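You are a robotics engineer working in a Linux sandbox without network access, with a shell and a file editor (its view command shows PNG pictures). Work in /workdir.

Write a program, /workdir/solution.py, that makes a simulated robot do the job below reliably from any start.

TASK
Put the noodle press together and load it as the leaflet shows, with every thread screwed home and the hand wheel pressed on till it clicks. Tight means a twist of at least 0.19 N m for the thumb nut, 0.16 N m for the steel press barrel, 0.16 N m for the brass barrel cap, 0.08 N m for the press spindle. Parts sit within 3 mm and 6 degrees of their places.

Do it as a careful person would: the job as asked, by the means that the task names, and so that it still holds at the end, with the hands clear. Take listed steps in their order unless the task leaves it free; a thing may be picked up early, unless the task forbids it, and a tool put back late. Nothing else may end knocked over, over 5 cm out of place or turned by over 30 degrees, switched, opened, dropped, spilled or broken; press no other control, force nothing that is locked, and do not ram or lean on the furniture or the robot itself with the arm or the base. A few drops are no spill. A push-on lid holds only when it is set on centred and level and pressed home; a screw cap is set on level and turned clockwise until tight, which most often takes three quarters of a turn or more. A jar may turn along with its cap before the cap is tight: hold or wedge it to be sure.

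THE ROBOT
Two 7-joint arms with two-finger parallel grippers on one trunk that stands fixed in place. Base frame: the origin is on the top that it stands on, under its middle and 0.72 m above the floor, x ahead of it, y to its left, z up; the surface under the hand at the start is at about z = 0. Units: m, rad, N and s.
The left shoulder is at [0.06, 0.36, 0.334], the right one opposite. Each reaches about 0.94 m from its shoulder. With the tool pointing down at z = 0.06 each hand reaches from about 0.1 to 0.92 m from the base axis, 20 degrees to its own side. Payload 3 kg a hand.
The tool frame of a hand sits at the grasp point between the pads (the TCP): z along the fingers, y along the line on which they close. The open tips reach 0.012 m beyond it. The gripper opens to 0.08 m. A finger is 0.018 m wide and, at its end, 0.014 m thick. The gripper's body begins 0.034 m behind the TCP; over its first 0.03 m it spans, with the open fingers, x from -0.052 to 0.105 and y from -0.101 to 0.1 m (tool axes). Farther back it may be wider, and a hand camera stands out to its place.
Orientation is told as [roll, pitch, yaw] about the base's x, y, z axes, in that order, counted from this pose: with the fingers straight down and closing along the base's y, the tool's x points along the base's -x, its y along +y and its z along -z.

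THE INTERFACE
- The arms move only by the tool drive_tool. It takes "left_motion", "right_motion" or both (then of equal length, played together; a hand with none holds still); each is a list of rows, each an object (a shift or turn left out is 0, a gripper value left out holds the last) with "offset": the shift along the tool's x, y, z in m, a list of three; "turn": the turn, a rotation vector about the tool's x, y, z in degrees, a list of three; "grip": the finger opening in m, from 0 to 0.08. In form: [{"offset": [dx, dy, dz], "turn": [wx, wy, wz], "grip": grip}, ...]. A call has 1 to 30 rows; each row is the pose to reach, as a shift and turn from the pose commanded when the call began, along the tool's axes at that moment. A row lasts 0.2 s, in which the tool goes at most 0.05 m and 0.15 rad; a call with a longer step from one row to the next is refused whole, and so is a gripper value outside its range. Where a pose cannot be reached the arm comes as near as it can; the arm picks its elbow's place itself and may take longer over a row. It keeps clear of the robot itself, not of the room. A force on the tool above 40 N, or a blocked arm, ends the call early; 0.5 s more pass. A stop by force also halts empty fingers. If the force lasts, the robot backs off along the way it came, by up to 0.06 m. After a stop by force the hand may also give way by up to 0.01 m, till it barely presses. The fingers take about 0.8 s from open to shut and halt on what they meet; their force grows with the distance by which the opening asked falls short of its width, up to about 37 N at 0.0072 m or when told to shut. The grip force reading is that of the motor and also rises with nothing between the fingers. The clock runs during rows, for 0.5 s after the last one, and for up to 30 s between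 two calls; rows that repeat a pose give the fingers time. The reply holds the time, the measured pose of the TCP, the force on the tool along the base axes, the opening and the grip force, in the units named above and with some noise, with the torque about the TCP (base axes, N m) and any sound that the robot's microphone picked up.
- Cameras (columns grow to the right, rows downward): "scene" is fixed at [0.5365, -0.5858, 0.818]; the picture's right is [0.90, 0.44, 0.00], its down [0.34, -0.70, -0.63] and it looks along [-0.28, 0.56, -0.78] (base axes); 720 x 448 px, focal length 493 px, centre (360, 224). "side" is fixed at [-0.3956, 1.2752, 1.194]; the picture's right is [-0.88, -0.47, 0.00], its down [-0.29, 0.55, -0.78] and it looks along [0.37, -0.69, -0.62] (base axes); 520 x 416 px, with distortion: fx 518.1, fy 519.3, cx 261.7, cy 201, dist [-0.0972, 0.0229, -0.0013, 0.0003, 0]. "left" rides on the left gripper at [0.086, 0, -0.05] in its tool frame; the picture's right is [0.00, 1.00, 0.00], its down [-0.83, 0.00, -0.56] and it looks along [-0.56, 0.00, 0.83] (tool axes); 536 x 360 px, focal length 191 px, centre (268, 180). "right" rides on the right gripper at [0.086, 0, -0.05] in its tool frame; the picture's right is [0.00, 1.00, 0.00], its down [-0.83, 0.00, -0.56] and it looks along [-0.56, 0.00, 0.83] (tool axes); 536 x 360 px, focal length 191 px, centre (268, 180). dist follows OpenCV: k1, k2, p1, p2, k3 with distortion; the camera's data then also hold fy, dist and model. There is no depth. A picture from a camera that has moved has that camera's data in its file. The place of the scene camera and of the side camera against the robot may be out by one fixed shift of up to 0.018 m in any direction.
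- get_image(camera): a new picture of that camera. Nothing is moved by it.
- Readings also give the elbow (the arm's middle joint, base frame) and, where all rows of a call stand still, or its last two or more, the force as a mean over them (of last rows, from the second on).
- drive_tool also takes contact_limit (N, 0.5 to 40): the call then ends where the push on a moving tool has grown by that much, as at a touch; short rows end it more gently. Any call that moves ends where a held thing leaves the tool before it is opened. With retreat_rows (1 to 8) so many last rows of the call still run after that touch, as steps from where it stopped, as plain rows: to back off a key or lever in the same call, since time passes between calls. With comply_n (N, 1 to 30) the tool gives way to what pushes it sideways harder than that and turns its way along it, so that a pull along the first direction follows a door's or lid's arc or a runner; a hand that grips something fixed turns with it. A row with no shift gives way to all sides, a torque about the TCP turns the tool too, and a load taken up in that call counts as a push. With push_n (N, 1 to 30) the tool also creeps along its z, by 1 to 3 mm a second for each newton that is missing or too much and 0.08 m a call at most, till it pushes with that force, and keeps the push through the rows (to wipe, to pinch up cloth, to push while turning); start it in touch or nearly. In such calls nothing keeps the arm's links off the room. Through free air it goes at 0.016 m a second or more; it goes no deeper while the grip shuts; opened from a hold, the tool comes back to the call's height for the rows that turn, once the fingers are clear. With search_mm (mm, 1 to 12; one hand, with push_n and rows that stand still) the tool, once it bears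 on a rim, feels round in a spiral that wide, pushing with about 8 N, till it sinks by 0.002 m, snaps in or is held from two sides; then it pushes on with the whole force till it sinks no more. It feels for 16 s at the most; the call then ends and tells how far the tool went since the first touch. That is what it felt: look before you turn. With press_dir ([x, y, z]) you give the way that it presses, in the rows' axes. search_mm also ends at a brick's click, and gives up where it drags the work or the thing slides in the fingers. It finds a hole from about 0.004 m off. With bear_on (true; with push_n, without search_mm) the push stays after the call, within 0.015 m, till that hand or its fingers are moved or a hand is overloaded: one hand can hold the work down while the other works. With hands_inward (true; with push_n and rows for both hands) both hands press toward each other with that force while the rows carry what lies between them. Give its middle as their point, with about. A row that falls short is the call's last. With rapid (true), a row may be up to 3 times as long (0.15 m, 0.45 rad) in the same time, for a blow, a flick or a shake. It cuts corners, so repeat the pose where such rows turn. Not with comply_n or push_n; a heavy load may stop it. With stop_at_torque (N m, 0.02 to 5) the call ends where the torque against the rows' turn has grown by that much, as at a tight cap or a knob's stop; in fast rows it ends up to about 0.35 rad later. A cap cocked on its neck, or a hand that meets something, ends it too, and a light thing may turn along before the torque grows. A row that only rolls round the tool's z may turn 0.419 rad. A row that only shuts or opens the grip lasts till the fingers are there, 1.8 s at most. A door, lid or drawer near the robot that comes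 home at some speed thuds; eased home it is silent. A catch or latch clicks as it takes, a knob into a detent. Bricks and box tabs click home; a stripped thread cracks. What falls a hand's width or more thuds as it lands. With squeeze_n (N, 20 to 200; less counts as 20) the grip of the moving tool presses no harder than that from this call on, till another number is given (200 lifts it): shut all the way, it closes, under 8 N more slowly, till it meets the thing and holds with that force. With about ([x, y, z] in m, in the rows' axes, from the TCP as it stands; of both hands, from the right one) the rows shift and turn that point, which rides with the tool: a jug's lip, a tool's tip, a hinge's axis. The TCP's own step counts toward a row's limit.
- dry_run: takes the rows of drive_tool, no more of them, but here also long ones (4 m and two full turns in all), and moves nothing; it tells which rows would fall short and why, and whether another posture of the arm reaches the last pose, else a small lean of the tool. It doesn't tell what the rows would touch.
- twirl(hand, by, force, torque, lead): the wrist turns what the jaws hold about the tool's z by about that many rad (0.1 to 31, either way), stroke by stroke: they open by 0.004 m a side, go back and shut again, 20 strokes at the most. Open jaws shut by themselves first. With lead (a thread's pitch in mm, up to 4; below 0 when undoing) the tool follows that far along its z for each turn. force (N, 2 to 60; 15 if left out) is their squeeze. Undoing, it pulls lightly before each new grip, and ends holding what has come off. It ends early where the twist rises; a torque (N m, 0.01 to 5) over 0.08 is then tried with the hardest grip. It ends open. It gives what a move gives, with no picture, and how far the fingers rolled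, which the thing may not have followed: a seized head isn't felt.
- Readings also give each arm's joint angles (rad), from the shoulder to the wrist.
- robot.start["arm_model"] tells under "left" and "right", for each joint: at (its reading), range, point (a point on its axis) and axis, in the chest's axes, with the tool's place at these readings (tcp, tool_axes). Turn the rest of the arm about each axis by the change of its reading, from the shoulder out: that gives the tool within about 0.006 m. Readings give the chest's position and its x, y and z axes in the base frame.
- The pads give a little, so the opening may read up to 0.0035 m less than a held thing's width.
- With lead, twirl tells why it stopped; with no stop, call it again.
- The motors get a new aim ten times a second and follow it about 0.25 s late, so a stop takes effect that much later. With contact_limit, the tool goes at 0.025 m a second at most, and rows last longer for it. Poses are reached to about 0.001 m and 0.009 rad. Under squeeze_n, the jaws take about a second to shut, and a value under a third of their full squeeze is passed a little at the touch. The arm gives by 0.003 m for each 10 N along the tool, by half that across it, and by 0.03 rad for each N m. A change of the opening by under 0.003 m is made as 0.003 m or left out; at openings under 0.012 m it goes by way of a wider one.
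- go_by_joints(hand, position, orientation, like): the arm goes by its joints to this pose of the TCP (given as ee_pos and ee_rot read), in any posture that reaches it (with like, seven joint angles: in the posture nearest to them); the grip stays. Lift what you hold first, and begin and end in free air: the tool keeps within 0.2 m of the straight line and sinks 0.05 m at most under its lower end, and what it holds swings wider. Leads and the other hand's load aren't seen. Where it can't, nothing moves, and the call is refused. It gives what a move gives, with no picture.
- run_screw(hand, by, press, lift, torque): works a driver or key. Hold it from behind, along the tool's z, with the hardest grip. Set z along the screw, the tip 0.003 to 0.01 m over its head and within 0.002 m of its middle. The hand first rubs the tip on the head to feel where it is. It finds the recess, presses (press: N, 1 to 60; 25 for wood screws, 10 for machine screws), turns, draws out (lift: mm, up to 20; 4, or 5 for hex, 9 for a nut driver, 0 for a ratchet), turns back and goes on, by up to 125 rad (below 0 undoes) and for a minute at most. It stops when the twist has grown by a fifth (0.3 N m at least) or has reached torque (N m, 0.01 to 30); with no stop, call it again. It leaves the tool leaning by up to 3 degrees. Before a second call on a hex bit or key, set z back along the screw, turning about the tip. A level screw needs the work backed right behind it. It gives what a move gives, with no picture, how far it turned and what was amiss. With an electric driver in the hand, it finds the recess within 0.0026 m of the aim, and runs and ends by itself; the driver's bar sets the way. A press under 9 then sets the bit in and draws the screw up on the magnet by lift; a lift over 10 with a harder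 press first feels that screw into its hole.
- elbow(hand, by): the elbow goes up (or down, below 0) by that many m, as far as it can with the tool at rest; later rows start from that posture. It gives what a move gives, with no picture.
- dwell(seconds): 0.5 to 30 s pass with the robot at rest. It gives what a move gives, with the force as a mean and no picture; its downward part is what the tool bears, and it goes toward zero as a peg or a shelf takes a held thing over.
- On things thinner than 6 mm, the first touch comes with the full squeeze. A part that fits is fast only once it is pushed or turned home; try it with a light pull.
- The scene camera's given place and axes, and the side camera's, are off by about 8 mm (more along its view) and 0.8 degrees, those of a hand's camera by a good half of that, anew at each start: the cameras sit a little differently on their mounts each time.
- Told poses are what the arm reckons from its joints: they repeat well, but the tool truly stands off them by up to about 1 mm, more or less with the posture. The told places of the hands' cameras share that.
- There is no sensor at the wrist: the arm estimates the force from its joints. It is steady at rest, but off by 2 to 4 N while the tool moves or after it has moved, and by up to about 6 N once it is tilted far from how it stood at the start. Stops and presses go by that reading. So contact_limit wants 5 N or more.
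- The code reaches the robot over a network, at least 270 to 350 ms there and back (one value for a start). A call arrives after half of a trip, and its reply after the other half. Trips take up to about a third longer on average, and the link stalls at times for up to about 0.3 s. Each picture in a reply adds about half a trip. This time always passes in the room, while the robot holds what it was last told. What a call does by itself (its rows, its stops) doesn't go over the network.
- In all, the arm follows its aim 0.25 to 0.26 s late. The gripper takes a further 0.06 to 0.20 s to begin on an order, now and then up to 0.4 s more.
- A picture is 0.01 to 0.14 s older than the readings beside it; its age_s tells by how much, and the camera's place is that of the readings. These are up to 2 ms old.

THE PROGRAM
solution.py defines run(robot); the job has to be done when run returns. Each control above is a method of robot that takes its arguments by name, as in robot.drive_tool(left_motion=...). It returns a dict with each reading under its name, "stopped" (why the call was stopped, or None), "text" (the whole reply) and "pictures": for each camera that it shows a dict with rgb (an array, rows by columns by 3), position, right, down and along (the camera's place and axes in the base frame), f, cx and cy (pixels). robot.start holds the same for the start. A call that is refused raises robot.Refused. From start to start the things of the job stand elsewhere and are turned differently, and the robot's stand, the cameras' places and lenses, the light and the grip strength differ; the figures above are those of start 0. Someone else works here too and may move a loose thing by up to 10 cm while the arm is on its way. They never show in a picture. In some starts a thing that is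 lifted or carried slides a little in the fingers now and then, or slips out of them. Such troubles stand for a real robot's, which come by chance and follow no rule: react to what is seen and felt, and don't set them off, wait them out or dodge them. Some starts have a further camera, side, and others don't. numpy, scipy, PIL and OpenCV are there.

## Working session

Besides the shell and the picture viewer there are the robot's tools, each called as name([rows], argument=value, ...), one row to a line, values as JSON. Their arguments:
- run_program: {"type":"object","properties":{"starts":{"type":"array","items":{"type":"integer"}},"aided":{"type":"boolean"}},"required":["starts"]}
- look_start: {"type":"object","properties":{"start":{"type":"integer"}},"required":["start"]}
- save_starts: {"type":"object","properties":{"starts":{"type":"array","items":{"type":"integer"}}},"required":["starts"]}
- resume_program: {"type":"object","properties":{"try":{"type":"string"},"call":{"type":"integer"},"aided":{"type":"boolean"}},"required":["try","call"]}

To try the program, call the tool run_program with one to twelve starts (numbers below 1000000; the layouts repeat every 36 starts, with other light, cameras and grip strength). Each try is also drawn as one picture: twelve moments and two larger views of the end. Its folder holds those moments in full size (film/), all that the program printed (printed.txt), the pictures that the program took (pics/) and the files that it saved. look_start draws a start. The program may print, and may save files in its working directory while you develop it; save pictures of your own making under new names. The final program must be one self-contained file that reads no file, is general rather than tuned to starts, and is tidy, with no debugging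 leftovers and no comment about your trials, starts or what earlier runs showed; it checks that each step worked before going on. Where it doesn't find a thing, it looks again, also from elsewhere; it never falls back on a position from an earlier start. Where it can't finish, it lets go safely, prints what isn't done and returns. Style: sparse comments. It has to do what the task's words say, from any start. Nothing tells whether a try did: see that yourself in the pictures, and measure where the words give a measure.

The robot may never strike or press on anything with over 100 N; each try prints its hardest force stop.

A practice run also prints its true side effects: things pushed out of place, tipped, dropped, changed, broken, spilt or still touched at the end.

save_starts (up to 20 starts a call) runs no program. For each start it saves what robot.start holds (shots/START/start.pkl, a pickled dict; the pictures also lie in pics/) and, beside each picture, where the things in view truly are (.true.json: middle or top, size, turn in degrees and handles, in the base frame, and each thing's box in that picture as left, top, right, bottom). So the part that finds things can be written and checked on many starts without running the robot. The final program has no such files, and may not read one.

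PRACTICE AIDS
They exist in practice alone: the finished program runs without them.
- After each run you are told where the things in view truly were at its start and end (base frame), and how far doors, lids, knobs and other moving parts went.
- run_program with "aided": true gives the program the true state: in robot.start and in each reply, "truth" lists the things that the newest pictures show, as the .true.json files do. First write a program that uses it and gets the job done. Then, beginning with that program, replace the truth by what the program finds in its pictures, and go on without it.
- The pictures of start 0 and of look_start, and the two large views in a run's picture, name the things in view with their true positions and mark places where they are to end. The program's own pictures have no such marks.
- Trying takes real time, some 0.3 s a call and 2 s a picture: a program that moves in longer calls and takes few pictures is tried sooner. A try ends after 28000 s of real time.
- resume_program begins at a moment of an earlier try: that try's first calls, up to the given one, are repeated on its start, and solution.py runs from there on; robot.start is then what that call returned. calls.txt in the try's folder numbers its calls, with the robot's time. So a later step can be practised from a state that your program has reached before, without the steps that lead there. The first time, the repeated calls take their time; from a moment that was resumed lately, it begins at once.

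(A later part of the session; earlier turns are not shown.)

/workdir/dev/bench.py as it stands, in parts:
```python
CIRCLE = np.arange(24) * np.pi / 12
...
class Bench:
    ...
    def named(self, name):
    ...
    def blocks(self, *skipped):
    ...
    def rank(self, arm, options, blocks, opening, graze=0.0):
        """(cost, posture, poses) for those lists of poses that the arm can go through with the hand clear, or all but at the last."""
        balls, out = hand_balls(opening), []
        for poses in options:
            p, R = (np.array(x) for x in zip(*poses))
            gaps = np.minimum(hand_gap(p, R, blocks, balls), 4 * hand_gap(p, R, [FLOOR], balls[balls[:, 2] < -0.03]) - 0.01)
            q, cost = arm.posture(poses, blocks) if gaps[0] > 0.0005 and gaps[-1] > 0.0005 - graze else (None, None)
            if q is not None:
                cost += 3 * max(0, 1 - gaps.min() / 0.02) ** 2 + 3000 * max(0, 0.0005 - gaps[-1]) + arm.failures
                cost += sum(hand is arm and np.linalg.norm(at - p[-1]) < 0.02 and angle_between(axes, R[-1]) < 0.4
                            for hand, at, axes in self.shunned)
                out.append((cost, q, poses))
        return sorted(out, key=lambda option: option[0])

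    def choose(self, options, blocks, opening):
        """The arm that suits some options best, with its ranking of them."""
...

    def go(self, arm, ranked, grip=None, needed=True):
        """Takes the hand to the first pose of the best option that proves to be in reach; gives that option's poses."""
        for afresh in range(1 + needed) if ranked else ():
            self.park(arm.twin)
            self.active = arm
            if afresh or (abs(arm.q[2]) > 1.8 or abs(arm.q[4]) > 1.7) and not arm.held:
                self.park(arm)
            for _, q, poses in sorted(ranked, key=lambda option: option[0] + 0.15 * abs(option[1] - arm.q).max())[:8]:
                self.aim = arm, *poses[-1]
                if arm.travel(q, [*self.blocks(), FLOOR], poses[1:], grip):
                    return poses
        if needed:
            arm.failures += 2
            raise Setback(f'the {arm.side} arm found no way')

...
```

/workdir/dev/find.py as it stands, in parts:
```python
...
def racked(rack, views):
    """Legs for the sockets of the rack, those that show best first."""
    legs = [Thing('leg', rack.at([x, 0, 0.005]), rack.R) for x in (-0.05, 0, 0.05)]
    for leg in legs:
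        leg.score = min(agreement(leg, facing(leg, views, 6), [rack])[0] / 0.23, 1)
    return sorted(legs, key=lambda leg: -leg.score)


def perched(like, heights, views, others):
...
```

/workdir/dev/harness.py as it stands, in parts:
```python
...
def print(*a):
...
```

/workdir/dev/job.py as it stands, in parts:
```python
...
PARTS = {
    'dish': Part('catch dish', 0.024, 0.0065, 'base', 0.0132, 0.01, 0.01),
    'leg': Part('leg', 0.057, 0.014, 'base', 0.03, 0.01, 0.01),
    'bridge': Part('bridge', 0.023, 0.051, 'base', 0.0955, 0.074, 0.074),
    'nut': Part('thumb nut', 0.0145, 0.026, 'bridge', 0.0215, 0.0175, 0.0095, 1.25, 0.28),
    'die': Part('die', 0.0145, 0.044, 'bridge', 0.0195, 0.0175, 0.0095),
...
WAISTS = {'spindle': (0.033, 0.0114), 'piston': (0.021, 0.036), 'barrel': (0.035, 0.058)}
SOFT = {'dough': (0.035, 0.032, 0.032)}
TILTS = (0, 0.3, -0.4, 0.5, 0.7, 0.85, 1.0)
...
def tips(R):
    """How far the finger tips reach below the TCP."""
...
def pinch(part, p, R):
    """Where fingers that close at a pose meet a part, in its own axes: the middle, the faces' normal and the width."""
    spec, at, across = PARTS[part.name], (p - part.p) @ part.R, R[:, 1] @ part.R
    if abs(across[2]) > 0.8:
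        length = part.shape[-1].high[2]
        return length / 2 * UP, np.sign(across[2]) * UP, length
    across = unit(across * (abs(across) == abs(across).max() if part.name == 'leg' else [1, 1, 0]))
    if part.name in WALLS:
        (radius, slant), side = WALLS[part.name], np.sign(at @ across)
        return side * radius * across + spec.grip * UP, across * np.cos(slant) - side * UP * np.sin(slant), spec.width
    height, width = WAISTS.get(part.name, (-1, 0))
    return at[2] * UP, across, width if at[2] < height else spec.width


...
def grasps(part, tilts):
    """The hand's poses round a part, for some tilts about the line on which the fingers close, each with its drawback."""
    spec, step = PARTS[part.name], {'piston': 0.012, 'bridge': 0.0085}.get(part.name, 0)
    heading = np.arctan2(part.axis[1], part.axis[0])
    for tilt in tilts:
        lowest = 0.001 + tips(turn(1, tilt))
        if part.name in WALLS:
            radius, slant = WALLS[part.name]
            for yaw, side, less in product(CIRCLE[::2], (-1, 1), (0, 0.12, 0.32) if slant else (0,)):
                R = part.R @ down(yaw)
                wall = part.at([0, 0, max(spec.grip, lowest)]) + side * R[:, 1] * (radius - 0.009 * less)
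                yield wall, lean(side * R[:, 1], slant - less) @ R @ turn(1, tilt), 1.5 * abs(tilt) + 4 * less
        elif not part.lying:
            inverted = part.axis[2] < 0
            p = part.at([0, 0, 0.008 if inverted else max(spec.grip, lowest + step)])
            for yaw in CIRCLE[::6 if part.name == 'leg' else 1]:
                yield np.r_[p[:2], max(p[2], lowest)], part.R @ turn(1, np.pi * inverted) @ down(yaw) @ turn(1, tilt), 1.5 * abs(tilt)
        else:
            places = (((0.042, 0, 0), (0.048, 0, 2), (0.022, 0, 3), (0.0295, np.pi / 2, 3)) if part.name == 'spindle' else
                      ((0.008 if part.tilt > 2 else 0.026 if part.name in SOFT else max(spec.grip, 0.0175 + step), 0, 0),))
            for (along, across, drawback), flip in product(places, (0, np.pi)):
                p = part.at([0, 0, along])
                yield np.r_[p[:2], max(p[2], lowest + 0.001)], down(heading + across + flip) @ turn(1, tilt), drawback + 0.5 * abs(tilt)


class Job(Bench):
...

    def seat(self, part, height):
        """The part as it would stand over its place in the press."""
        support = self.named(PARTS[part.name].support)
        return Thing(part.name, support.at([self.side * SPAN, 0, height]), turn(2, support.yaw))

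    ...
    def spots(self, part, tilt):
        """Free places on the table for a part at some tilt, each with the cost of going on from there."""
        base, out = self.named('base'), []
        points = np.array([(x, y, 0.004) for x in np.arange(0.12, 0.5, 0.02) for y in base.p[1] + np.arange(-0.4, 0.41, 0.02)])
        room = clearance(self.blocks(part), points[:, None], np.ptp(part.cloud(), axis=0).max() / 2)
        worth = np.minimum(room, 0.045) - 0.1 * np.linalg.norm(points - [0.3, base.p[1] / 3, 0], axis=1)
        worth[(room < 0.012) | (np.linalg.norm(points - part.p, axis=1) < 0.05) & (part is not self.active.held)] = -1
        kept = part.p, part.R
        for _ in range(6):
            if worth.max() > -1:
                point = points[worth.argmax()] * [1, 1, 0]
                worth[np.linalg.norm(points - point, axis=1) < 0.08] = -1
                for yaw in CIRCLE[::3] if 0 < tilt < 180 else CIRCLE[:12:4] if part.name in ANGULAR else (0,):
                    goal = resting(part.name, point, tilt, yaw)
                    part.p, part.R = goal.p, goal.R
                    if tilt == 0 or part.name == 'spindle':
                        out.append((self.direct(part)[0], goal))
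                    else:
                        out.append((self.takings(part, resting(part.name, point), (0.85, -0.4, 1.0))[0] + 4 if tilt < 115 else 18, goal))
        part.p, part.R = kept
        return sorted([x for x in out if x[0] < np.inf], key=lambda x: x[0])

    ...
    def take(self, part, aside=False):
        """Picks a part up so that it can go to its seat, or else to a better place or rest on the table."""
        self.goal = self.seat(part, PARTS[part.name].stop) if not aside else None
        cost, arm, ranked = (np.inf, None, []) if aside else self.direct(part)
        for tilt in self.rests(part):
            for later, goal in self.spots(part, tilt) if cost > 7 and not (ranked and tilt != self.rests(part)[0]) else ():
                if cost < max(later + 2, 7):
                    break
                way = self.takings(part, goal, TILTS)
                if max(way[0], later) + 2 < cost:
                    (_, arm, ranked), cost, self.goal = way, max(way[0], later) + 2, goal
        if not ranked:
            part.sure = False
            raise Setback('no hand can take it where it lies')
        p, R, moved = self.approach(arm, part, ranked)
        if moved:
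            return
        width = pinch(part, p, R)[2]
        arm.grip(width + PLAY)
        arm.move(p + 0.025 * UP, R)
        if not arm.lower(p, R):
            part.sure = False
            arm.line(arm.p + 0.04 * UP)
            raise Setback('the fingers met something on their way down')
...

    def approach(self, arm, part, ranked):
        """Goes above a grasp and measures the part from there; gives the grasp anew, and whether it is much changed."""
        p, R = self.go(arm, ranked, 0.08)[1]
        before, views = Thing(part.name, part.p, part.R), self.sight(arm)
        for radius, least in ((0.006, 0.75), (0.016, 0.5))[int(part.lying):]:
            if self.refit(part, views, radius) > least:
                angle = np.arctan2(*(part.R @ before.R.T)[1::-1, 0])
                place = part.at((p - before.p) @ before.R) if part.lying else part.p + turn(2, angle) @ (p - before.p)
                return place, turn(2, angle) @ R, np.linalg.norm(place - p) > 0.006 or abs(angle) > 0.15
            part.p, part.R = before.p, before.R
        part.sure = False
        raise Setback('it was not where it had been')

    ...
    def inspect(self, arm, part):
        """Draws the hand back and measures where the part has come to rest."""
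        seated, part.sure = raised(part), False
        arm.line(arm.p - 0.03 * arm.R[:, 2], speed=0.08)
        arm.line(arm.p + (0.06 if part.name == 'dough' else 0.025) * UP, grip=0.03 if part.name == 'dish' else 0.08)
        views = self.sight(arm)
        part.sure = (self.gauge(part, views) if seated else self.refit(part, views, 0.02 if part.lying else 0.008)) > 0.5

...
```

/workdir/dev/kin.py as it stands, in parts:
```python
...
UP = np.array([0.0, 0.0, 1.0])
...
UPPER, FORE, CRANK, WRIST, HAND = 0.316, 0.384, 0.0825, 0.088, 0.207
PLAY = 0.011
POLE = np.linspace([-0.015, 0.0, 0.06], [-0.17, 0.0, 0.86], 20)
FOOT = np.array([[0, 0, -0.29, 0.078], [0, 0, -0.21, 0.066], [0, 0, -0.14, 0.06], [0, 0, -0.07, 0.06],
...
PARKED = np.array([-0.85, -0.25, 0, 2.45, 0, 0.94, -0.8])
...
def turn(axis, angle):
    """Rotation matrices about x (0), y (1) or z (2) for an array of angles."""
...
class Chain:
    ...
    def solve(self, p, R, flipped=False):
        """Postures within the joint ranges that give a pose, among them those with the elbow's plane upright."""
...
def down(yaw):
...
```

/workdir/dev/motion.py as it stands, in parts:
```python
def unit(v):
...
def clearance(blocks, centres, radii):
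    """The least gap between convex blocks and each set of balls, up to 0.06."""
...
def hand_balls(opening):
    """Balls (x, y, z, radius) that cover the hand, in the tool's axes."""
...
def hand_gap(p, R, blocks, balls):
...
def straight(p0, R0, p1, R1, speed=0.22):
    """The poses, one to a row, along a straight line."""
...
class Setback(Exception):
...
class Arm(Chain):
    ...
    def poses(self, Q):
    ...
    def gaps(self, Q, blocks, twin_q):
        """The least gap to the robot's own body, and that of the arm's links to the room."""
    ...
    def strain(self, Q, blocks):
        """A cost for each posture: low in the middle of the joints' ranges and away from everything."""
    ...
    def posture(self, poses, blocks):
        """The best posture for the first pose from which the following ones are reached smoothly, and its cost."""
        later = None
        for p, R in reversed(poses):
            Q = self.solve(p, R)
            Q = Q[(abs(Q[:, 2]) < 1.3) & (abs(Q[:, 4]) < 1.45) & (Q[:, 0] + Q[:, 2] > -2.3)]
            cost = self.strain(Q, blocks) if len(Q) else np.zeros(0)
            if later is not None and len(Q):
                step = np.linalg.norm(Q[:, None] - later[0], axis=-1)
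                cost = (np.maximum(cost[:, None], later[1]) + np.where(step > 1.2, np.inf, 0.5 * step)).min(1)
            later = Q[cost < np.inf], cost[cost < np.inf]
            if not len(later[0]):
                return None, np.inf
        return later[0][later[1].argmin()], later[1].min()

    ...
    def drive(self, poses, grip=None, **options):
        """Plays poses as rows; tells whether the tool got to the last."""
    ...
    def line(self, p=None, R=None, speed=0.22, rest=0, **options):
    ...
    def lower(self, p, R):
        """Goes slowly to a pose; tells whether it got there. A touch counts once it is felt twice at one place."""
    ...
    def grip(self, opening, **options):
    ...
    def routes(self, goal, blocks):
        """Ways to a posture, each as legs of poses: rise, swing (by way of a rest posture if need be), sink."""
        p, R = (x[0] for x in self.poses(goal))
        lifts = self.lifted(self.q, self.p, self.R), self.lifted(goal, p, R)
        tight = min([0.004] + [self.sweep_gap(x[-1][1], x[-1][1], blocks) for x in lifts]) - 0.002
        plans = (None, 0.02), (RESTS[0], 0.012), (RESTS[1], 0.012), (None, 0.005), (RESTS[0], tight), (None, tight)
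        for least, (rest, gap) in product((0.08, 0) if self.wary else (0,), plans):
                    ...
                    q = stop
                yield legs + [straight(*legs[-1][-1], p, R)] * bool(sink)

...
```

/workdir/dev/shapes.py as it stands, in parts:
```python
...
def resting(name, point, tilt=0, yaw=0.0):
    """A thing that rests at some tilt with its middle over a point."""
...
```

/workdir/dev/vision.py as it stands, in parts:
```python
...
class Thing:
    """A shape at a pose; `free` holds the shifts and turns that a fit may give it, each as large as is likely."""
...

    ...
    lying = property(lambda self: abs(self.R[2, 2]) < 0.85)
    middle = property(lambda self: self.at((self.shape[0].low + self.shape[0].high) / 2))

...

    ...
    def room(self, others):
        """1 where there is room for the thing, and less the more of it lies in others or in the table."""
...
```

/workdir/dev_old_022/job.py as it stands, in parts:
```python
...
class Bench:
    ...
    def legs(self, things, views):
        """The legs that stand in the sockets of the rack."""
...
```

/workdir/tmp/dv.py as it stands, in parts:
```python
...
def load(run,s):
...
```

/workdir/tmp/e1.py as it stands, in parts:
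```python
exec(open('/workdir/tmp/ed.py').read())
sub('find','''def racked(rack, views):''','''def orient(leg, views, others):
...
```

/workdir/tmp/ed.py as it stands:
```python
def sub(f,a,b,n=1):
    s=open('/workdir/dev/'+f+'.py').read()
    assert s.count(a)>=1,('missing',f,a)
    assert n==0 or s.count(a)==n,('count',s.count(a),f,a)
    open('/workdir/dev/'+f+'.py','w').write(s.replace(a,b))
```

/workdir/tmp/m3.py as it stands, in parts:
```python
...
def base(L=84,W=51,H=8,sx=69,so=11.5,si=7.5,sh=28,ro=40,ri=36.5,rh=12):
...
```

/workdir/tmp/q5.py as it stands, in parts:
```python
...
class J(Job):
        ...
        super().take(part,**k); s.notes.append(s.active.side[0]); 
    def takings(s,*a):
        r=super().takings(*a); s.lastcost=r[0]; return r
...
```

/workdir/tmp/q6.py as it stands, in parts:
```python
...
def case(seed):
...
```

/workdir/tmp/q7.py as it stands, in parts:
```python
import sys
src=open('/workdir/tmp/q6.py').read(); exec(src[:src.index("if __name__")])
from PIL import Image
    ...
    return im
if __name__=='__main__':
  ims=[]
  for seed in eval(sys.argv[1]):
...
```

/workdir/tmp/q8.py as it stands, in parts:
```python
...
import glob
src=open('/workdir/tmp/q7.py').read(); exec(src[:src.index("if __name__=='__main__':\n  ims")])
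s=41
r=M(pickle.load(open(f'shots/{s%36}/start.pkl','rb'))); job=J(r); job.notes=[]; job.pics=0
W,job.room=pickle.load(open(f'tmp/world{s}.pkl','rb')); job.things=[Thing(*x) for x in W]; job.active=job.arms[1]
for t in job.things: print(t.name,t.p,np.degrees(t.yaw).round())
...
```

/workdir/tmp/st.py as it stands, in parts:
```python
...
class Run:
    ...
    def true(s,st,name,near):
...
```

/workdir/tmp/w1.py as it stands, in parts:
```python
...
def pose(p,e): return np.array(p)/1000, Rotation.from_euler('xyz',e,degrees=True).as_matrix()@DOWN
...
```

View /workdir/tmp/a.png

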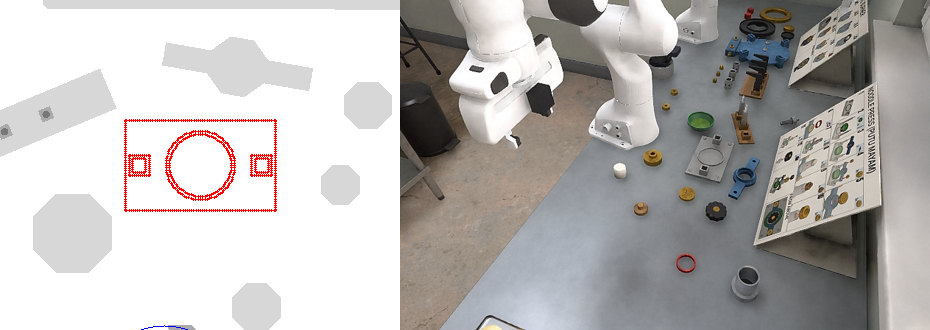

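```bash
cd /workdir && cat > tmp/q9.py <<'E'
import sys,glob
src=open('/workdir/tmp/q7.py').read(); exec(src[:src.index("if __name__=='__main__':\n  ims")])
np.set_printoptions(precision=2)
s=41
r=M(pickle.load(open(f'shots/{s%36}/start.pkl','rb'))); job=J(r); job.notes=[]; job.pics=0
W,job.room=pickle.load(open(f'tmp/world{s}.pkl','rb')); job.things=[Thing(*x) for x in W]; job.active=job.arms[1]
a=job.arms[1]
for p in ([0.315,-0.468,0.067],[0.315,-0.468,0.1],[0.315,-0.468,0.16],[0.315,-0.4,0.1],[0.315,-0.4,0.21]):
  for fl in (False,True):
    Q=a.solve(np.array(p),down(0),fl); own,room=a.gaps(Q,job.blocks(),PARKED); c=a.strain(Q,job.blocks())
    print(p,fl,len(Q))
    for i in np.argsort(c)[:12:3]: print('   ',Q[i],own[i].round(3),room[i].round(3),c[i].round(1))
for s in range(36,72):
    W,_=pickle.load(open(f'tmp/world{s}.pkl','rb')); b=W[0][1]
    if b[1]<-0.2 or b[1]>0.15: print(s,s%36,b)
E
OMP_NUM_THREADS=1 python3 tmp/q9.py
```

```text
[0.315, -0.468, 0.067] False 40
    [ 1.43  0.6  -1.39  2.94  1.45  0.59 -1.35] 0.059 0.06 2.8
    [ 1.3   0.25 -1.35  2.98  1.16  0.27 -1.2 ] 0.049 0.06 3.0
    [-1.77 -0.41  1.76  2.95  1.33  0.42 -1.3 ] 0.056 0.06 3.2
    [-1.84 -0.25  1.79  2.98  1.16  0.27 -1.2 ] 0.049 0.06 3.5
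[0.315, -0.468, 0.067] True 74
    [-0.85  0.31  0.59  2.59  2.59 -0.34 -2.9 ] 0.109 0.06 2.2
    [-0.81  0.31  0.55  2.58  2.64 -0.33 -2.95] 0.109 0.06 2.3
    [-1.03  0.35  0.81  2.63  2.37 -0.37 -2.65] 0.109 0.06 2.4
    [-1.1   0.37  0.9   2.64  2.28 -0.39 -2.55] 0.109 0.06 2.5
[0.315, -0.468, 0.1] False 24
    [ 1.64  1.03 -1.56  2.97  1.48  1.03 -1.3 ] 0.048 0.06 3.4
    [-1.45 -0.59  1.44  3.    1.23  0.62 -1.2 ] 0.042 0.06 3.5
    [ 1.69  0.59 -1.7   3.    1.23  0.62 -1.2 ] 0.042 0.06 3.8
    [-2.63  0.38  1.9   3.03 -1.    0.43  0.25] 0.006 0.06 inf
[0.315, -0.468, 0.1] True 54
    [-1.21  0.28  0.96  2.6   2.59 -0.44 -2.9 ] 0.111 0.06 3.1
    [-1.11  0.25  0.84  2.59  2.68 -0.43 -3.  ] 0.111 0.06 3.2
    [-1.06  0.24  0.78  2.58  2.72 -0.42 -3.05] 0.111 0.06 3.4
    [ 1.67  1.51 -1.47  2.97  1.66  1.49 -1.3 ] 0.04 0.06 3.7
[0.315, -0.468, 0.16] False 28
    [-1.41 -1.3   1.36  2.98  1.32  1.34 -1.25] 0.043 0.06 3.3
    [-1.24 -0.88  1.15  3.02  1.06  0.94 -1.1 ] 0.043 0.06 3.4
    [ 1.84  0.98 -1.92  3.    1.14  1.04 -1.15] 0.044 0.06 4.1
    [ 1.67  1.62 -1.71  2.97  1.45  1.64 -1.3 ] 0.038 0.06 4.5
  File "/workdir/tmp/q9.py", line 10, in <module>
    Q=a.solve(np.array(p),down(0),fl); own,room=a.gaps(Q,job.blocks(),PARKED); c=a.strain(Q,job.blocks())
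                                                ~~~~~~^^^^^^^^^^^^^^^^^^^^^^^
  File "<string>", line 135, in gaps
  File "<string>", line 31, in clearance
    return umr_minimum(a, axis, None, out, keepdims, initial, where)
ValueError: zero-size array to reduction operation minimum which has no identity
```

```bash
cd /workdir && cat > tmp/q9.py <<'E'
import pickle,json,glob,numpy as np
np.set_printoptions(precision=3,suppress=True)
out=[]
for s in range(36,72):
    W,_=pickle.load(open(f'tmp/world{s}.pkl','rb')); b=W[0][1]
    T={}
    for f in glob.glob(f'shots/{s%36}/pics/*.true.json'):
        d=json.load(open(f)); d=d['things'] if isinstance(d,dict) else d
        for x in d: T[x['name']]=np.array(x['centre'])
    br=[w for w in W if w[0]=='bridge'][0][1]; ba=[w for w in W if w[0]=='barrel'][0][1]
    out.append((b[1],s%36,b,np.degrees(np.arctan2(W[0][2][1,0],W[0][2][0,0])).round(),(br-T.get('blue press bridge',br))[:2],(ba-T.get('steel press barrel',ba))[:2]))
for x in sorted(out,key=lambda x:x[0]): print(*x[1:])
E
python3 tmp/q9.py
```

```text
5 [ 0.315 -0.4    0.   ] 90.0 [-0.    -0.001] [-0.    -0.001]
31 [ 0.314 -0.299  0.   ] 90.0 [-0.002  0.001] [0.    0.002]
16 [ 0.316 -0.299  0.   ] 90.0 [0.001 0.   ] [ 0. -0.]
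2 [ 0.316 -0.2    0.   ] 90.0 [ 0.001 -0.001] [ 0.001 -0.001]
29 [ 0.316 -0.101  0.   ] 90.0 [-0.    -0.001] [-0.001 -0.001]
15 [ 0.316 -0.1    0.   ] 90.0 [ 0.001 -0.001] [ 0. -0.]
32 [ 0.315 -0.1    0.   ] 90.0 [-0.001 -0.   ] [-0.  0.]
12 [ 0.316 -0.099  0.   ] 90.0 [ 0. -0.] [-0. -0.]
25 [ 0.315 -0.099  0.   ] 90.0 [0. 0.] [-0.  0.]
34 [ 0.314 -0.05   0.   ] 90.0 [-0.001 -0.   ] [-0.001  0.001]
14 [ 0.315 -0.001  0.   ] 90.0 [-0.    -0.001] [-0.001 -0.001]
6 [ 0.266 -0.001  0.   ] 90.0 [ 0.    -0.001] [ 0.    -0.001]
19 [ 0.315 -0.     0.   ] 90.0 [-0.    -0.001] [-0.001 -0.001]
18 [ 0.315 -0.     0.   ] 90.0 [-0.001  0.   ] [-0.001 -0.   ]
8 [ 0.314 -0.     0.   ] 90.0 [-0.001 -0.001] [-0.     0.001]
13 [ 0.317 -0.     0.   ] 90.0 [ 0.001 -0.001] [ 0. -0.]
33 [ 0.315 -0.     0.   ] 90.0 [-0.001 -0.   ] [0.    0.001]
30 [0.316 0.    0.   ] 90.0 [0. 0.] [-0.  0.]
4 [0.316 0.    0.   ] 90.0 [0.001 0.   ] [0. 0.]
21 [0.315 0.    0.   ] 90.0 [0.    0.001] [0.    0.001]
28 [0.315 0.001 0.   ] 90.0 [-0.001  0.001] [0.    0.001]
26 [0.316 0.001 0.   ] 90.0 [0.001 0.001] [0.001 0.001]
10 [0.315 0.001 0.   ] 90.0 [-0.     0.001] [-0.     0.001]
24 [0.265 0.05  0.   ] 90.0 [0. 0.] [ 0. -0.]
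3 [0.314 0.05  0.   ] 90.0 [-0.002  0.   ] [-0.  0.]
27 [0.266 0.05  0.   ] 90.0 [0.    0.001] [0.001 0.001]
0 [0.316 0.05  0.   ] 90.0 [-0. -0.] [ 0.001 -0.   ]
11 [0.317 0.051 0.   ] 90.0 [0.002 0.   ] [-0.  0.]
23 [0.315 0.051 0.   ] 90.0 [-0.001  0.001] [0. 0.]
17 [0.317 0.099 0.   ] 90.0 [ 0.001 -0.001] [ 0. -0.]
7 [0.317 0.099 0.   ] 90.0 [0.001 0.   ] [-0.    -0.001]
1 [0.316 0.099 0.   ] 90.0 [-0. -0.] [ 0. -0.]
22 [0.314 0.1   0.   ] 90.0 [-0.001  0.   ] [0. 0.]
20 [0.314 0.1   0.   ] 90.0 [-0.001  0.   ] [ 0. -0.]
9 [0.314 0.101 0.   ] 90.0 [-0.001  0.002] [0.001 0.001]
35 [0.315 0.101 0.   ] 90.0 [0.    0.001] [0. 0.]
```

```bash
cd /workdir && cat > tmp/e2.py <<'E'
exec(open('/workdir/tmp/ed.py').read())
# wider postures as a last resort
sub('motion','''            Q = Q[(abs(Q[:, 2]) < 1.3) & (abs(Q[:, 4]) < 1.45) & (Q[:, 0] + Q[:, 2] > -2.3)]
            cost = self.strain(Q, blocks) if len(Q) else np.zeros(0)
''','''            Q = Q[(abs(Q[:, 2]) < 1.8) & (abs(Q[:, 4]) < 1.7) & (Q[:, 0] + Q[:, 2] > -2.3)]
            cost = self.strain(Q, blocks) + CRAMPED * ((abs(Q[:, 2]) > 1.3) | (abs(Q[:, 4]) > 1.45)) if len(Q) else np.zeros(0)
''')
sub('kin','''PLAY = 0.011
''','''PLAY, CRAMPED = 0.011, 15
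''')
# slower sinking, and a soft stop after a hold-up
sub('motion','''[straight(*legs[-1][-1], p, R)] * bool(sink)''','''[straight(*legs[-1][-1], p, R, 0.12)] * bool(sink)''')
sub('motion','''                for leg in legs:
                    way = [(self.p, self.R)] + leg
                    self.wary = not self.drive(leg, grip=grip if leg is legs[-1] else None)
                    if self.wary:
''','''                gently = {'contact_limit': 15} if self.wary else {}
                for leg in legs:
                    way = [(self.p, self.R)] + leg
                    self.wary = not self.drive(leg, **(dict(gently, grip=grip) if leg is legs[-1] else {}))
                    if self.wary:
''')
# the fingers open only as far as there is room
sub('bench','''    def go(self, arm, ranked, grip=None, needed=True):
        """Takes the hand to the first pose of the best option that proves to be in reach; gives that option's poses."""
''','''    def widest(self, p, R, least):
        """How far the fingers have room to open at a pose."""
        return next((x for x in (0.08, 0.06, 0.04) if x > least and hand_gap(p, R, self.blocks(), hand_balls(x)) > 0.003), least)

    def go(self, arm, ranked, least=None, needed=True):
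        """Takes the hand to the first pose of the best option that proves to be in reach; gives that option's poses."""
''')
sub('bench','''poses[1:], grip):''','''poses[1:], least and self.widest(*poses[0], least)):''')
sub('job','''        p, R = self.go(arm, ranked, 0.08)[1]
''','''        p, R = self.go(arm, ranked, PARTS[part.name].width + PLAY)[1]
''')
sub('job','''        arm.line(arm.p + (0.06 if part.name == 'dough' else 0.025) * UP, grip=0.03 if part.name == 'dish' else 0.08)
''','''        arm.line(arm.p + (0.06 if part.name == 'dough' else 0.025) * UP, grip=0.03 if part.name == 'dish' else self.widest(arm.p, arm.R, arm.opening))
''')
E
python3 tmp/e2.py; OMP_NUM_THREADS=1 timeout 500 python3 tmp/q5.py "[41]" v | cut -c1-600
```

```text
41 5 BAD cpu 41 sim 1515 calls 608 pics 157 l r l r relay bridge 0 l l relay nut 0 r l r relay die 0 l r r relay barrel 0 l r relay dough 0 l r relay piston 0 l r relay cap 0 l r [spindle: the left arm found no way] [spindle: the left arm found no way] FAILED spindle<string>:4: RuntimeWarning: invalid value encountered in divide
```

```bash
cd /workdir && cat > tmp/q9.py <<'E'
import sys,glob
src=open('/workdir/tmp/q7.py').read(); exec(src[:src.index("if __name__=='__main__':\n  ims")])
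np.set_printoptions(precision=2)
s=41
r=M(pickle.load(open(f'shots/{s%36}/start.pkl','rb'))); job=J(r); job.notes=[]; job.pics=0
W,job.room=pickle.load(open(f'tmp/world{s}.pkl','rb')); job.things=[Thing(*x) for x in W]; job.active=job.arms[1]
for a in job.arms:
 for z in (0.1,0.155,0.197,0.21,0.235,0.265,0.29):
  for fl in (False,True):
    p=[0.315,-0.4,z]
    Q=a.solve(np.array(p),down(0),fl)
    if not len(Q): continue
    own,room=a.gaps(Q,job.blocks(),PARKED); c=a.strain(Q,job.blocks())
    for i in np.argsort(c)[:1]: print(a.side,z,fl,len(Q),Q[i],own[i].round(3),c[i].round(1))
print(a.low,a.high)
E
OMP_NUM_THREADS=1 python3 tmp/q9.py
```

```text
left 0.1 False 18 [ 1.09  1.25  0.39  0.7  -0.39  1.24  1.35] 0.03 1.9
left 0.1 True 2 [ 1.61  1.69 -1.8   0.63  1.82  1.6   1.  ] -0.017 inf
left 0.155 False 18 [ 1.09  1.18  0.41  0.69 -0.39  1.32  1.35] 0.035 1.6
left 0.155 True 2 [ 1.61  1.62 -1.83  0.62  1.82  1.68  1.  ] -0.019 inf
left 0.197 False 16 [ 1.24  1.13  0.02  0.63 -0.02  1.39  1.25] 0.034 1.3
left 0.197 True 6 [-2.2  -1.53 -1.36  0.51 -1.73  1.71  1.45] 0.054 4.0
left 0.21 False 8 [ 1.25  1.15  0.    0.57 -0.    1.43  1.25] 0.038 1.2
left 0.21 True 4 [ 1.38  1.72 -2.71  0.54  2.69  1.91  1.15] 0.014 inf
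right 0.1 False 2 [-2.3   0.84  1.64  3.04 -1.4   0.85  0.7 ] -0.021 inf
right 0.1 True 48 [-1.04  0.24  1.04  2.66  2.6  -0.41 -2.65] 0.084 3.0
right 0.155 False 2 [-2.33  1.48  1.73  3.03 -1.4   1.5   0.7 ] -0.019 inf
right 0.155 True 8 [-1.75  0.15  1.7   2.63  2.85 -0.55 -2.95] 0.077 inf
right 0.197 False 14 [ 1.95  1.67 -1.87  3.    1.28  1.71 -1.05] -0.052 inf
right 0.21 False 22 [ 0.72 -1.31 -1.08  3.01 -1.05  1.37  0.6 ] 0.014 5.3
right 0.235 False 38 [ 0.55 -1.15 -0.84  3.01 -0.8   1.23  0.45] 0.044 2.9
right 0.265 False 65 [-0.16 -0.93  0.    3.02  0.    1.06 -0.16] 0.096 1.6
right 0.29 False 68 [-0.16 -0.97  0.    2.97  0.    1.14 -0.16] 0.097 0.8
[-2.86 -1.73 -2.86  0.1  -2.86 -0.58 -3.65] [2.86 1.73 2.86 3.04 2.86 3.12 2.08]
```

```bash
cd /workdir && cat > tmp/e3.py <<'E'
exec(open('/workdir/tmp/ed.py').read())
sub('bench','''        return next((x for x in (0.08, 0.06, 0.04) if x > least and hand_gap(p, R, self.blocks(), hand_balls(x)) > 0.003), least)
''','''        gaps = {x: min(hand_gap(p, R, self.blocks(), hand_balls(x)), 0.003) for x in (0.08, 0.06, 0.04, least) if x >= least}
        return max(gaps, key=gaps.get)
''')
sub('bench','''            q, cost = arm.posture(poses, blocks) if gaps[0] > 0.0005 and gaps[-1] > 0.0005 - graze else (None, None)
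''','''            q, cost = arm.posture(poses, blocks) if min(*gaps[:-1], gaps[-1] + graze, gaps[0]) > 0.0005 else (None, None)
''')
sub('job','''            places = (((0.042, 0, 0), (0.048, 0, 2), (0.022, 0, 3), (0.0295, np.pi / 2, 3)) if part.name == 'spindle' else
                      ((0.008 if part.tilt > 2 else 0.026 if part.name in SOFT else max(spec.grip, 0.0175 + step), 0, 0),))
            for (along, across, drawback), flip in product(places, (0, np.pi)):
''','''            usual = (0.008 if part.tilt > 2 else max(spec.grip, 0.0175 + step),)
            places = [(along, 0, min(2 * i, 3)) for i, along in enumerate(SIDE_GRIPS.get(part.name, usual))]
            places += [(part.length / 2, np.pi / 2, 3)] * bool(part.length < 0.066 and abs(part.axis[2]) < 0.2)
            for (along, across, drawback), flip in product(places, (0, np.pi)):
''')
sub('job','''        length = part.shape[-1].high[2]
        return length / 2 * UP, np.sign(across[2]) * UP, length
''','''        return part.length / 2 * UP, np.sign(across[2]) * UP, part.length
''')
sub('vision','''    middle = property(''','''    length = property(lambda self: self.shape[-1].high[2])
    middle = property(''')
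sub('job','''SOFT = {''','''# Where along their length some lying parts are gripped, and the openings by which the fingers close on a soft one.
SIDE_GRIPS = {'spindle': (0.042, 0.048, 0.022), 'leg': (0.057, 0.035, 0.012), 'dough': (0.026,)}
SOFT = {''')
sub('job','''                        out.append((self.takings(part, resting(part.name, point), (0.85, -0.4, 1.0))[0] + 4 if tilt < 115 else 18, goal))
''','''                        out.append((min(self.takings(part, resting(part.name, point), (0.85, -0.4, 1.0))[0] + 4, 16) if tilt < 115 else 18, goal))
''')
sub('job','''                if cost < max(later + 2, 7):''','''                if cost <= max(later + 2, 7):''')
sub('job','''            part.sure = False
            raise Setback('no hand can take it where it lies')
''','''            part.sure = False
            self.shove(part)
            raise Setback('no hand could take it where it lay')
''')
sub('job','''    def approach(self, arm, part, ranked):''','''    def shove(self, part):
        """Pushes a part out into the open with the finger tips, if there is a free way."""
        cloud, blocks, lengths, ways = part.cloud(), self.blocks(part), np.arange(13) * 0.01, []
        for way in CIRCLE:
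            shifts = lengths[:, None] * turn(2, way)[:, 0]
            gaps = clearance(blocks, cloud + shifts[:, None], 0)
            worth = gaps - 0.1 * lengths - 0.2 * np.linalg.norm(part.middle + shifts - self.centre, axis=1)
            worth = (worth - worth[0]) * (np.minimum.accumulate(gaps) > np.clip(gaps[0], -0.003, 0.004) - 0.001)
            ways += [(worth.max(), way, shifts[worth.argmax()])] * bool(worth.max() > 0.005)
        for _, way, shift in sorted(ways, key=lambda x: -x[0]):
            options = []
            for yaw, tilt in product(CIRCLE[::3], (0, 0.5, 0.85)):
                R = down(way + yaw) @ turn(1, tilt)
                starts = np.r_[part.middle[:2], max(cloud[:, 2].min(), 0) + tips(R) + 0.002] - np.outer(np.arange(60) * 0.003, unit(shift))
                p = starts[np.argmax(hand_gap(starts, R, part.blocks(), hand_balls(0)) > 0.004)]
                options.append([(p + 0.05 * UP, R), (p, R), (p + shift / 2, R), (p + shift, R)])
            arm, ranked = self.choose(options, blocks, 0)
            poses = self.go(arm, [x for x in ranked if x[0] < CRAMPED], needed=False)
            if poses:
                arm.grip(0)
                if arm.lower(*poses[1]):
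                    arm.line(*poses[-1], speed=0.02, contact_limit=8)
                    part.p = part.p + (arm.p - poses[1][0]) * [1, 1, 0]
                arm.line(arm.p + 0.05 * UP - 0.1 * shift, speed=0.06)
                return

    def approach(self, arm, part, ranked):''')
sub('job','''        base, out = self.named('base'), []
        points = np.array([(x, y, 0.004) for x in np.arange(0.12, 0.5, 0.02) for y in base.p[1] + np.arange(-0.4, 0.41, 0.02)])
''','''        base, out = self.named('base'), []
        points = np.array([(x, y, 0.004) for x in np.arange(0.12, 0.5, 0.02) for y in base.p[1] + np.arange(-0.4, 0.41, 0.02)])
''')
sub('job','''np.linalg.norm(points - [0.3, base.p[1] / 3, 0], axis=1)''','''np.linalg.norm(points - self.centre, axis=1)''')
sub('job','''    def seat(self, part, height):''','''    @property
    def centre(self):
        """The middle of the space that both hands reach well."""
        return np.array([0.3, self.named('base').p[1] / 3, 0])

    def seat(self, part, height):''')
E
python3 tmp/e3.py; sed -i 's/^    def takings(s,\*a):/    def shove(s,part):\n        p=part.p.copy(); super().shove(part); s.notes.append("shoved %.0f"%(1000*np.linalg.norm(part.p-p)))\n    def takings(s,*a):/' tmp/q5.py
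export OMP_NUM_THREADS=1; (timeout 500 python3 tmp/q6.py "[8,48,56]" > tmp/q6a.txt 2>&1 &) ; timeout 500 python3 tmp/q6.py "[37,63,67]" ; sleep 20; cat tmp/q6a.txt
```

```text
37 w 41 BAD dough 0 [ 232. -373.] cpu 10 shoved 0 [d take it where it lay] shoved 0 [d take it where it lay] shoved 0 [d take it where it lay]
63 w 52 BAD ring 0 [ 232. -306.] cpu 15 shoved 0 [d take it where it lay] shoved 0 [d take it where it lay] shoved 0 [d take it where it lay]
67 w 64 OK  nut 180 [398. 290.] cpu 23 r relay nut 90 r relay nut 90 l relay nut 0 r
8 w 61 OK  nut 90 [ 251. -180.] cpu 29 l relay nut 90 l relay nut 90 r relay nut 0 l
48 w 40 OK  nut 180 [312. 264.] cpu 21 l relay nut 90 l relay nut 90 r relay nut 0 r
```

```bash
cd /workdir && cat > tmp/e4.py <<'E'
exec(open('/workdir/tmp/ed.py').read())
sub('bench','''least and self.widest(*poses[0], least)):''','''None if least is None else self.widest(*poses[0], least)):''')
sub('job','''CRAMPED], needed=False)''','''CRAMPED], 0, False)''')
E
python3 tmp/e4.py; sleep 30; cat tmp/q6a.txt; export OMP_NUM_THREADS=1;  (timeout 520 python3 tmp/q6.py "range(100,400,2)" > tmp/q6a.txt 2>&1 &) ; timeout 520 python3 tmp/q6.py "range(101,400,2)" > tmp/q6b.txt 2>&1; cat tmp/q6a.txt tmp/q6b.txt | wc -l;  grep -h "BAD\|shov" tmp/q6a.txt tmp/q6b.txt | cut -c1-190
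```

```text
8 w 61 OK  nut 90 [ 251. -180.] cpu 29 l relay nut 90 l relay nut 90 r relay nut 0 l
48 w 40 OK  nut 180 [312. 264.] cpu 21 l relay nut 90 l relay nut 90 r relay nut 0 r
56 w 49 BAD piston 134 [412.  19.] cpu 18 shoved 0 [d take it where it lay] shoved 0 [d take it where it lay] shoved 0 [d take it where it lay]
107
```

```bash
cd /workdir && sed -i 's/product(CIRCLE\[::3\], (0, 0.5, 0.85))/product(CIRCLE[::3], TILTS)/' dev/job.py; export OMP_NUM_THREADS=1; sort -n tmp/q6a.txt tmp/q6b.txt | awk '{print $5,$6}' | sort | uniq -c | tr '\n' ';'; sort -n tmp/q6a.txt tmp/q6b.txt | awk 'NF>17' | cut -c1-150; timeout 300 python3 tmp/q6.py "[56]"
```

```text
      1 barrel 0;      4 barrel 180;      3 barrel 98;      5 bridge 0;      2 cap 0;      3 cap 180;      8 cap 90;      7 die 0;      8 dish 0;      4 dough 0;      4 dough 90;     16 leg 90;      2 nut 0;      2 nut 180;      2 nut 90;      2 piston 0;      1 piston 134;      2 piston 180;      1 piston 90;      8 ring 0;      2 spindle 80;      6 spindle 97;      6 wheel 0;      3 wheel 180;      5 wheel 90;100 w 63 OK  cap 90 [140.  14.] cpu 19 r relay cap 90 l relay cap 0 r
104 w 61 OK  cap 90 [ 253. -271.] cpu 19 l relay cap 90 r relay cap 0 r
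108 w 36 OK  cap 180 [ 401. -113.] cpu 19 r relay cap 90 l relay cap 0 r
111 w 53 OK  leg 90 [393. 337.] cpu 12 l relay leg 90 r relay leg 0 r
112 w 42 OK  leg 90 [262. 173.] cpu 12 l relay leg 90 r relay leg 0 l
114 w 41 OK  piston 180 [ 161. -588.] cpu 13 r relay piston 90 l relay piston 0 l
120 w 47 OK  cap 90 [225.  68.] cpu 17 l relay cap 90 l relay cap 0 l
124 w 67 OK  piston 180 [ 205. -454.] cpu 17 r relay piston 90 r relay piston 0 l
129 w 55 OK  nut 90 [170. -64.] cpu 15 l relay nut 90 r relay nut 0 r
132 w 66 OK  leg 90 [343. 164.] cpu 11 r relay leg 90 r relay leg 0 r
133 w 54 OK  wheel 180 [ 349. -283.] cpu 21 r relay wheel 90 l relay wheel 0 l
138 w 59 OK  barrel 180 [288. -93.] cpu 9 l relay barrel 98 l relay barrel 0 l
139 w 51 OK  nut 180 [455.  14.] cpu 15 r relay nut 90 r relay nut 0 r
141 w 50 OK  piston 134 [ 170. -152.] cpu 11 r relay piston 90 l relay piston 0 r
143 w 69 OK  nut 180 [314.  99.] cpu 12 r relay nut 90 r relay nut 0 r
144 w 47 OK  cap 90 [213. 139.] cpu 19 r relay cap 90 l relay cap 0 r
145 w 54 OK  barrel 180 [ 320. -220.] cpu 11 l relay barrel 98 l relay barrel 0 l
147 w 38 OK  wheel 90 [ 374. -302.] cpu 22 r relay wheel 90 r relay wheel 0 l
148 w 39 OK  barrel 180 [ 454. -101.] cpu 13 l relay barrel 98 r relay barrel 0 l
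154 w 46 OK  barrel 180 [ 275. -156.] cpu 12 l relay barrel 98 l relay barrel 0 r
156 w 71 OK  leg 90 [310. 265.] cpu 9 r relay leg 90 l relay leg 0 r
158 w 51 OK  wheel 90 [ 212. -164.] cpu 20 l relay wheel 90 r relay wheel 0 l
159 w 67 OK  cap 180 [ 382. -450.] cpu 15 r relay cap 90 r relay cap 0 l
162 w 55 OK  leg 90 [451. 106.] cpu 13 r relay leg 90 r relay leg 0 r
163 w 52 OK  cap 90 [ 324. -493.] cpu 23 r relay cap 90 r relay cap 0 l
164 w 56 OK  leg 90 [300. 314.] cpu 9 l relay leg 90 l relay leg 0 l
171 w 64 OK  leg 90 [298. 104.] cpu 12 r relay leg 90 l relay leg 0 r
181 w 61 OK  cap 180 [ 208. -425.] cpu 18 r relay cap 90 l relay cap 0 r
183 w 70 OK  wheel 180 [ 430. -158.] cpu 17 r relay wheel 90 r relay wheel 0 r
208 w 68 OK  wheel 180 [ 395. -288.] cpu 25 l relay wheel 90 r relay wheel 0 l
214 w 36 OK  leg 90 [422.  23.] cpu 11 r relay leg 90 r relay leg 0 r
56 w 49 BAD piston 134 [412.  19.] cpu 19 shoved 0 [d take it where it lay] shoved 0 [d take it where it lay] shoved 0 [d take it where it lay]
```

```bash
cd /workdir && cat > tmp/q8.py <<'E'
import sys
src=open('/workdir/tmp/q6.py').read(); exec(src[:src.index("if __name__")])
job,part,s,k,tilt=case(56)
_c=J.choose
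def ch(s,options,blocks,op):
    g=[hand_gap(*(np.array(x) for x in zip(*o)),blocks,hand_balls(0)).min() for o in options]
    r=_c(s,options,blocks,op); o=options[np.argmax(g)]; print(o[-1][0]-o[1][0],'best gap %.3f'%max(g),o[1][0],o[1][1][:,0],[round(x[0],1) for x in r[1][:3]]); return r
J.choose=ch
job.shove(part); print(part.middle)
E
OMP_NUM_THREADS=1 python3 tmp/q8.py
```

```text
[0.01 0.   0.  ] best gap -0.016 [0.364 0.019 0.019] [ 0.921 -0.    -0.389] []
[ 0.01  -0.003  0.   ] best gap -0.007 [0.368 0.031 0.019] [ 0.89  -0.238 -0.389] []
[0.01  0.003 0.   ] best gap -0.017 [0.365 0.006 0.019] [ 0.89   0.238 -0.389] []
[ 0.01  -0.017  0.   ] best gap -0.000 [0.391 0.055 0.019] [-0.662 -0.382  0.644] []
[ 0.009 -0.005  0.   ] best gap -0.004 [0.373 0.041 0.019] [-0.33  -0.572  0.751] []
[0.009 0.005 0.   ] best gap -0.013 [ 0.37  -0.005  0.019] [ 0.798  0.461 -0.389] []
[0.01  0.017 0.   ] best gap -0.004 [ 0.365 -0.062  0.019] [-0.572  0.33   0.751] []
[ 0.014 -0.014  0.   ] best gap 0.000 [0.382 0.049 0.019] [-0.467 -0.467  0.751] []
[0.412 0.019 0.013]
```

```bash
cd /workdir && cat > tmp/e5.py <<'E'
exec(open('/workdir/tmp/ed.py').read())
sub('job','''        cloud, blocks, lengths, ways = part.cloud(), self.blocks(part), np.arange(13) * 0.01, []
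        for way in CIRCLE:
            shifts = lengths[:, None] * turn(2, way)[:, 0]
            gaps = clearance(blocks, cloud + shifts[:, None], 0)
            worth = gaps - 0.1 * lengths - 0.2 * np.linalg.norm(part.middle + shifts - self.centre, axis=1)
            worth = (worth - worth[0]) * (np.minimum.accumulate(gaps) > np.clip(gaps[0], -0.003, 0.004) - 0.001)
            ways += [(worth.max(), way, shifts[worth.argmax()])] * bool(worth.max() > 0.005)
''','''        cloud, blocks, lengths, ways = part.cloud(), self.blocks(part), np.arange(15) * 0.01, []
        places, hands, _ = (np.array(x) for x in zip(*grasps(part, (0, 0.5))))
        for way in CIRCLE:
            shifts = lengths[:, None] * turn(2, way)[:, 0]
            gaps = clearance(blocks, cloud + shifts[:, None], 0)
            room = hand_gap(places + shifts[:, None], hands, blocks, hand_balls(PARTS[part.name].width + PLAY)).clip(None, 0.01).mean(1)
            worth = room - 0.03 * lengths - 0.1 * np.linalg.norm(part.middle + shifts - self.centre, axis=1)
            worth = (worth - worth[0]) * (np.minimum.accumulate(gaps) > np.clip(gaps[0], -0.003, 0.004) - 0.001)
            ways += [(worth.max(), way, shifts[worth.argmax()])] * bool(worth.max() > 0.002)
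''')
E
python3 tmp/e5.py; export OMP_NUM_THREADS=1; python3 tmp/q8.py; timeout 300 python3 tmp/q6.py "[56]"
```

```text
[0.   0.11 0.  ] best gap 0.001 [ 0.412 -0.035  0.019] [-0.765  0.     0.644] []
[ 0.   -0.14  0.  ] best gap 0.001 [0.412 0.064 0.019] [-0.765  0.     0.644] []
[0.016 0.058 0.   ] best gap -0.000 [ 0.394 -0.045  0.019] [-0.739  0.198  0.644] []
[-0.028  0.106  0.   ] best gap 0.001 [ 0.422 -0.022  0.019] [-0.76   0.439  0.479] [np.float64(4.0)]
[0.383 0.125 0.013]
56 w 49 OK  piston 134 [412.  19.] cpu 19 shoved 110 [d take it where it lay] r relay piston 90 l relay piston 0 r
```

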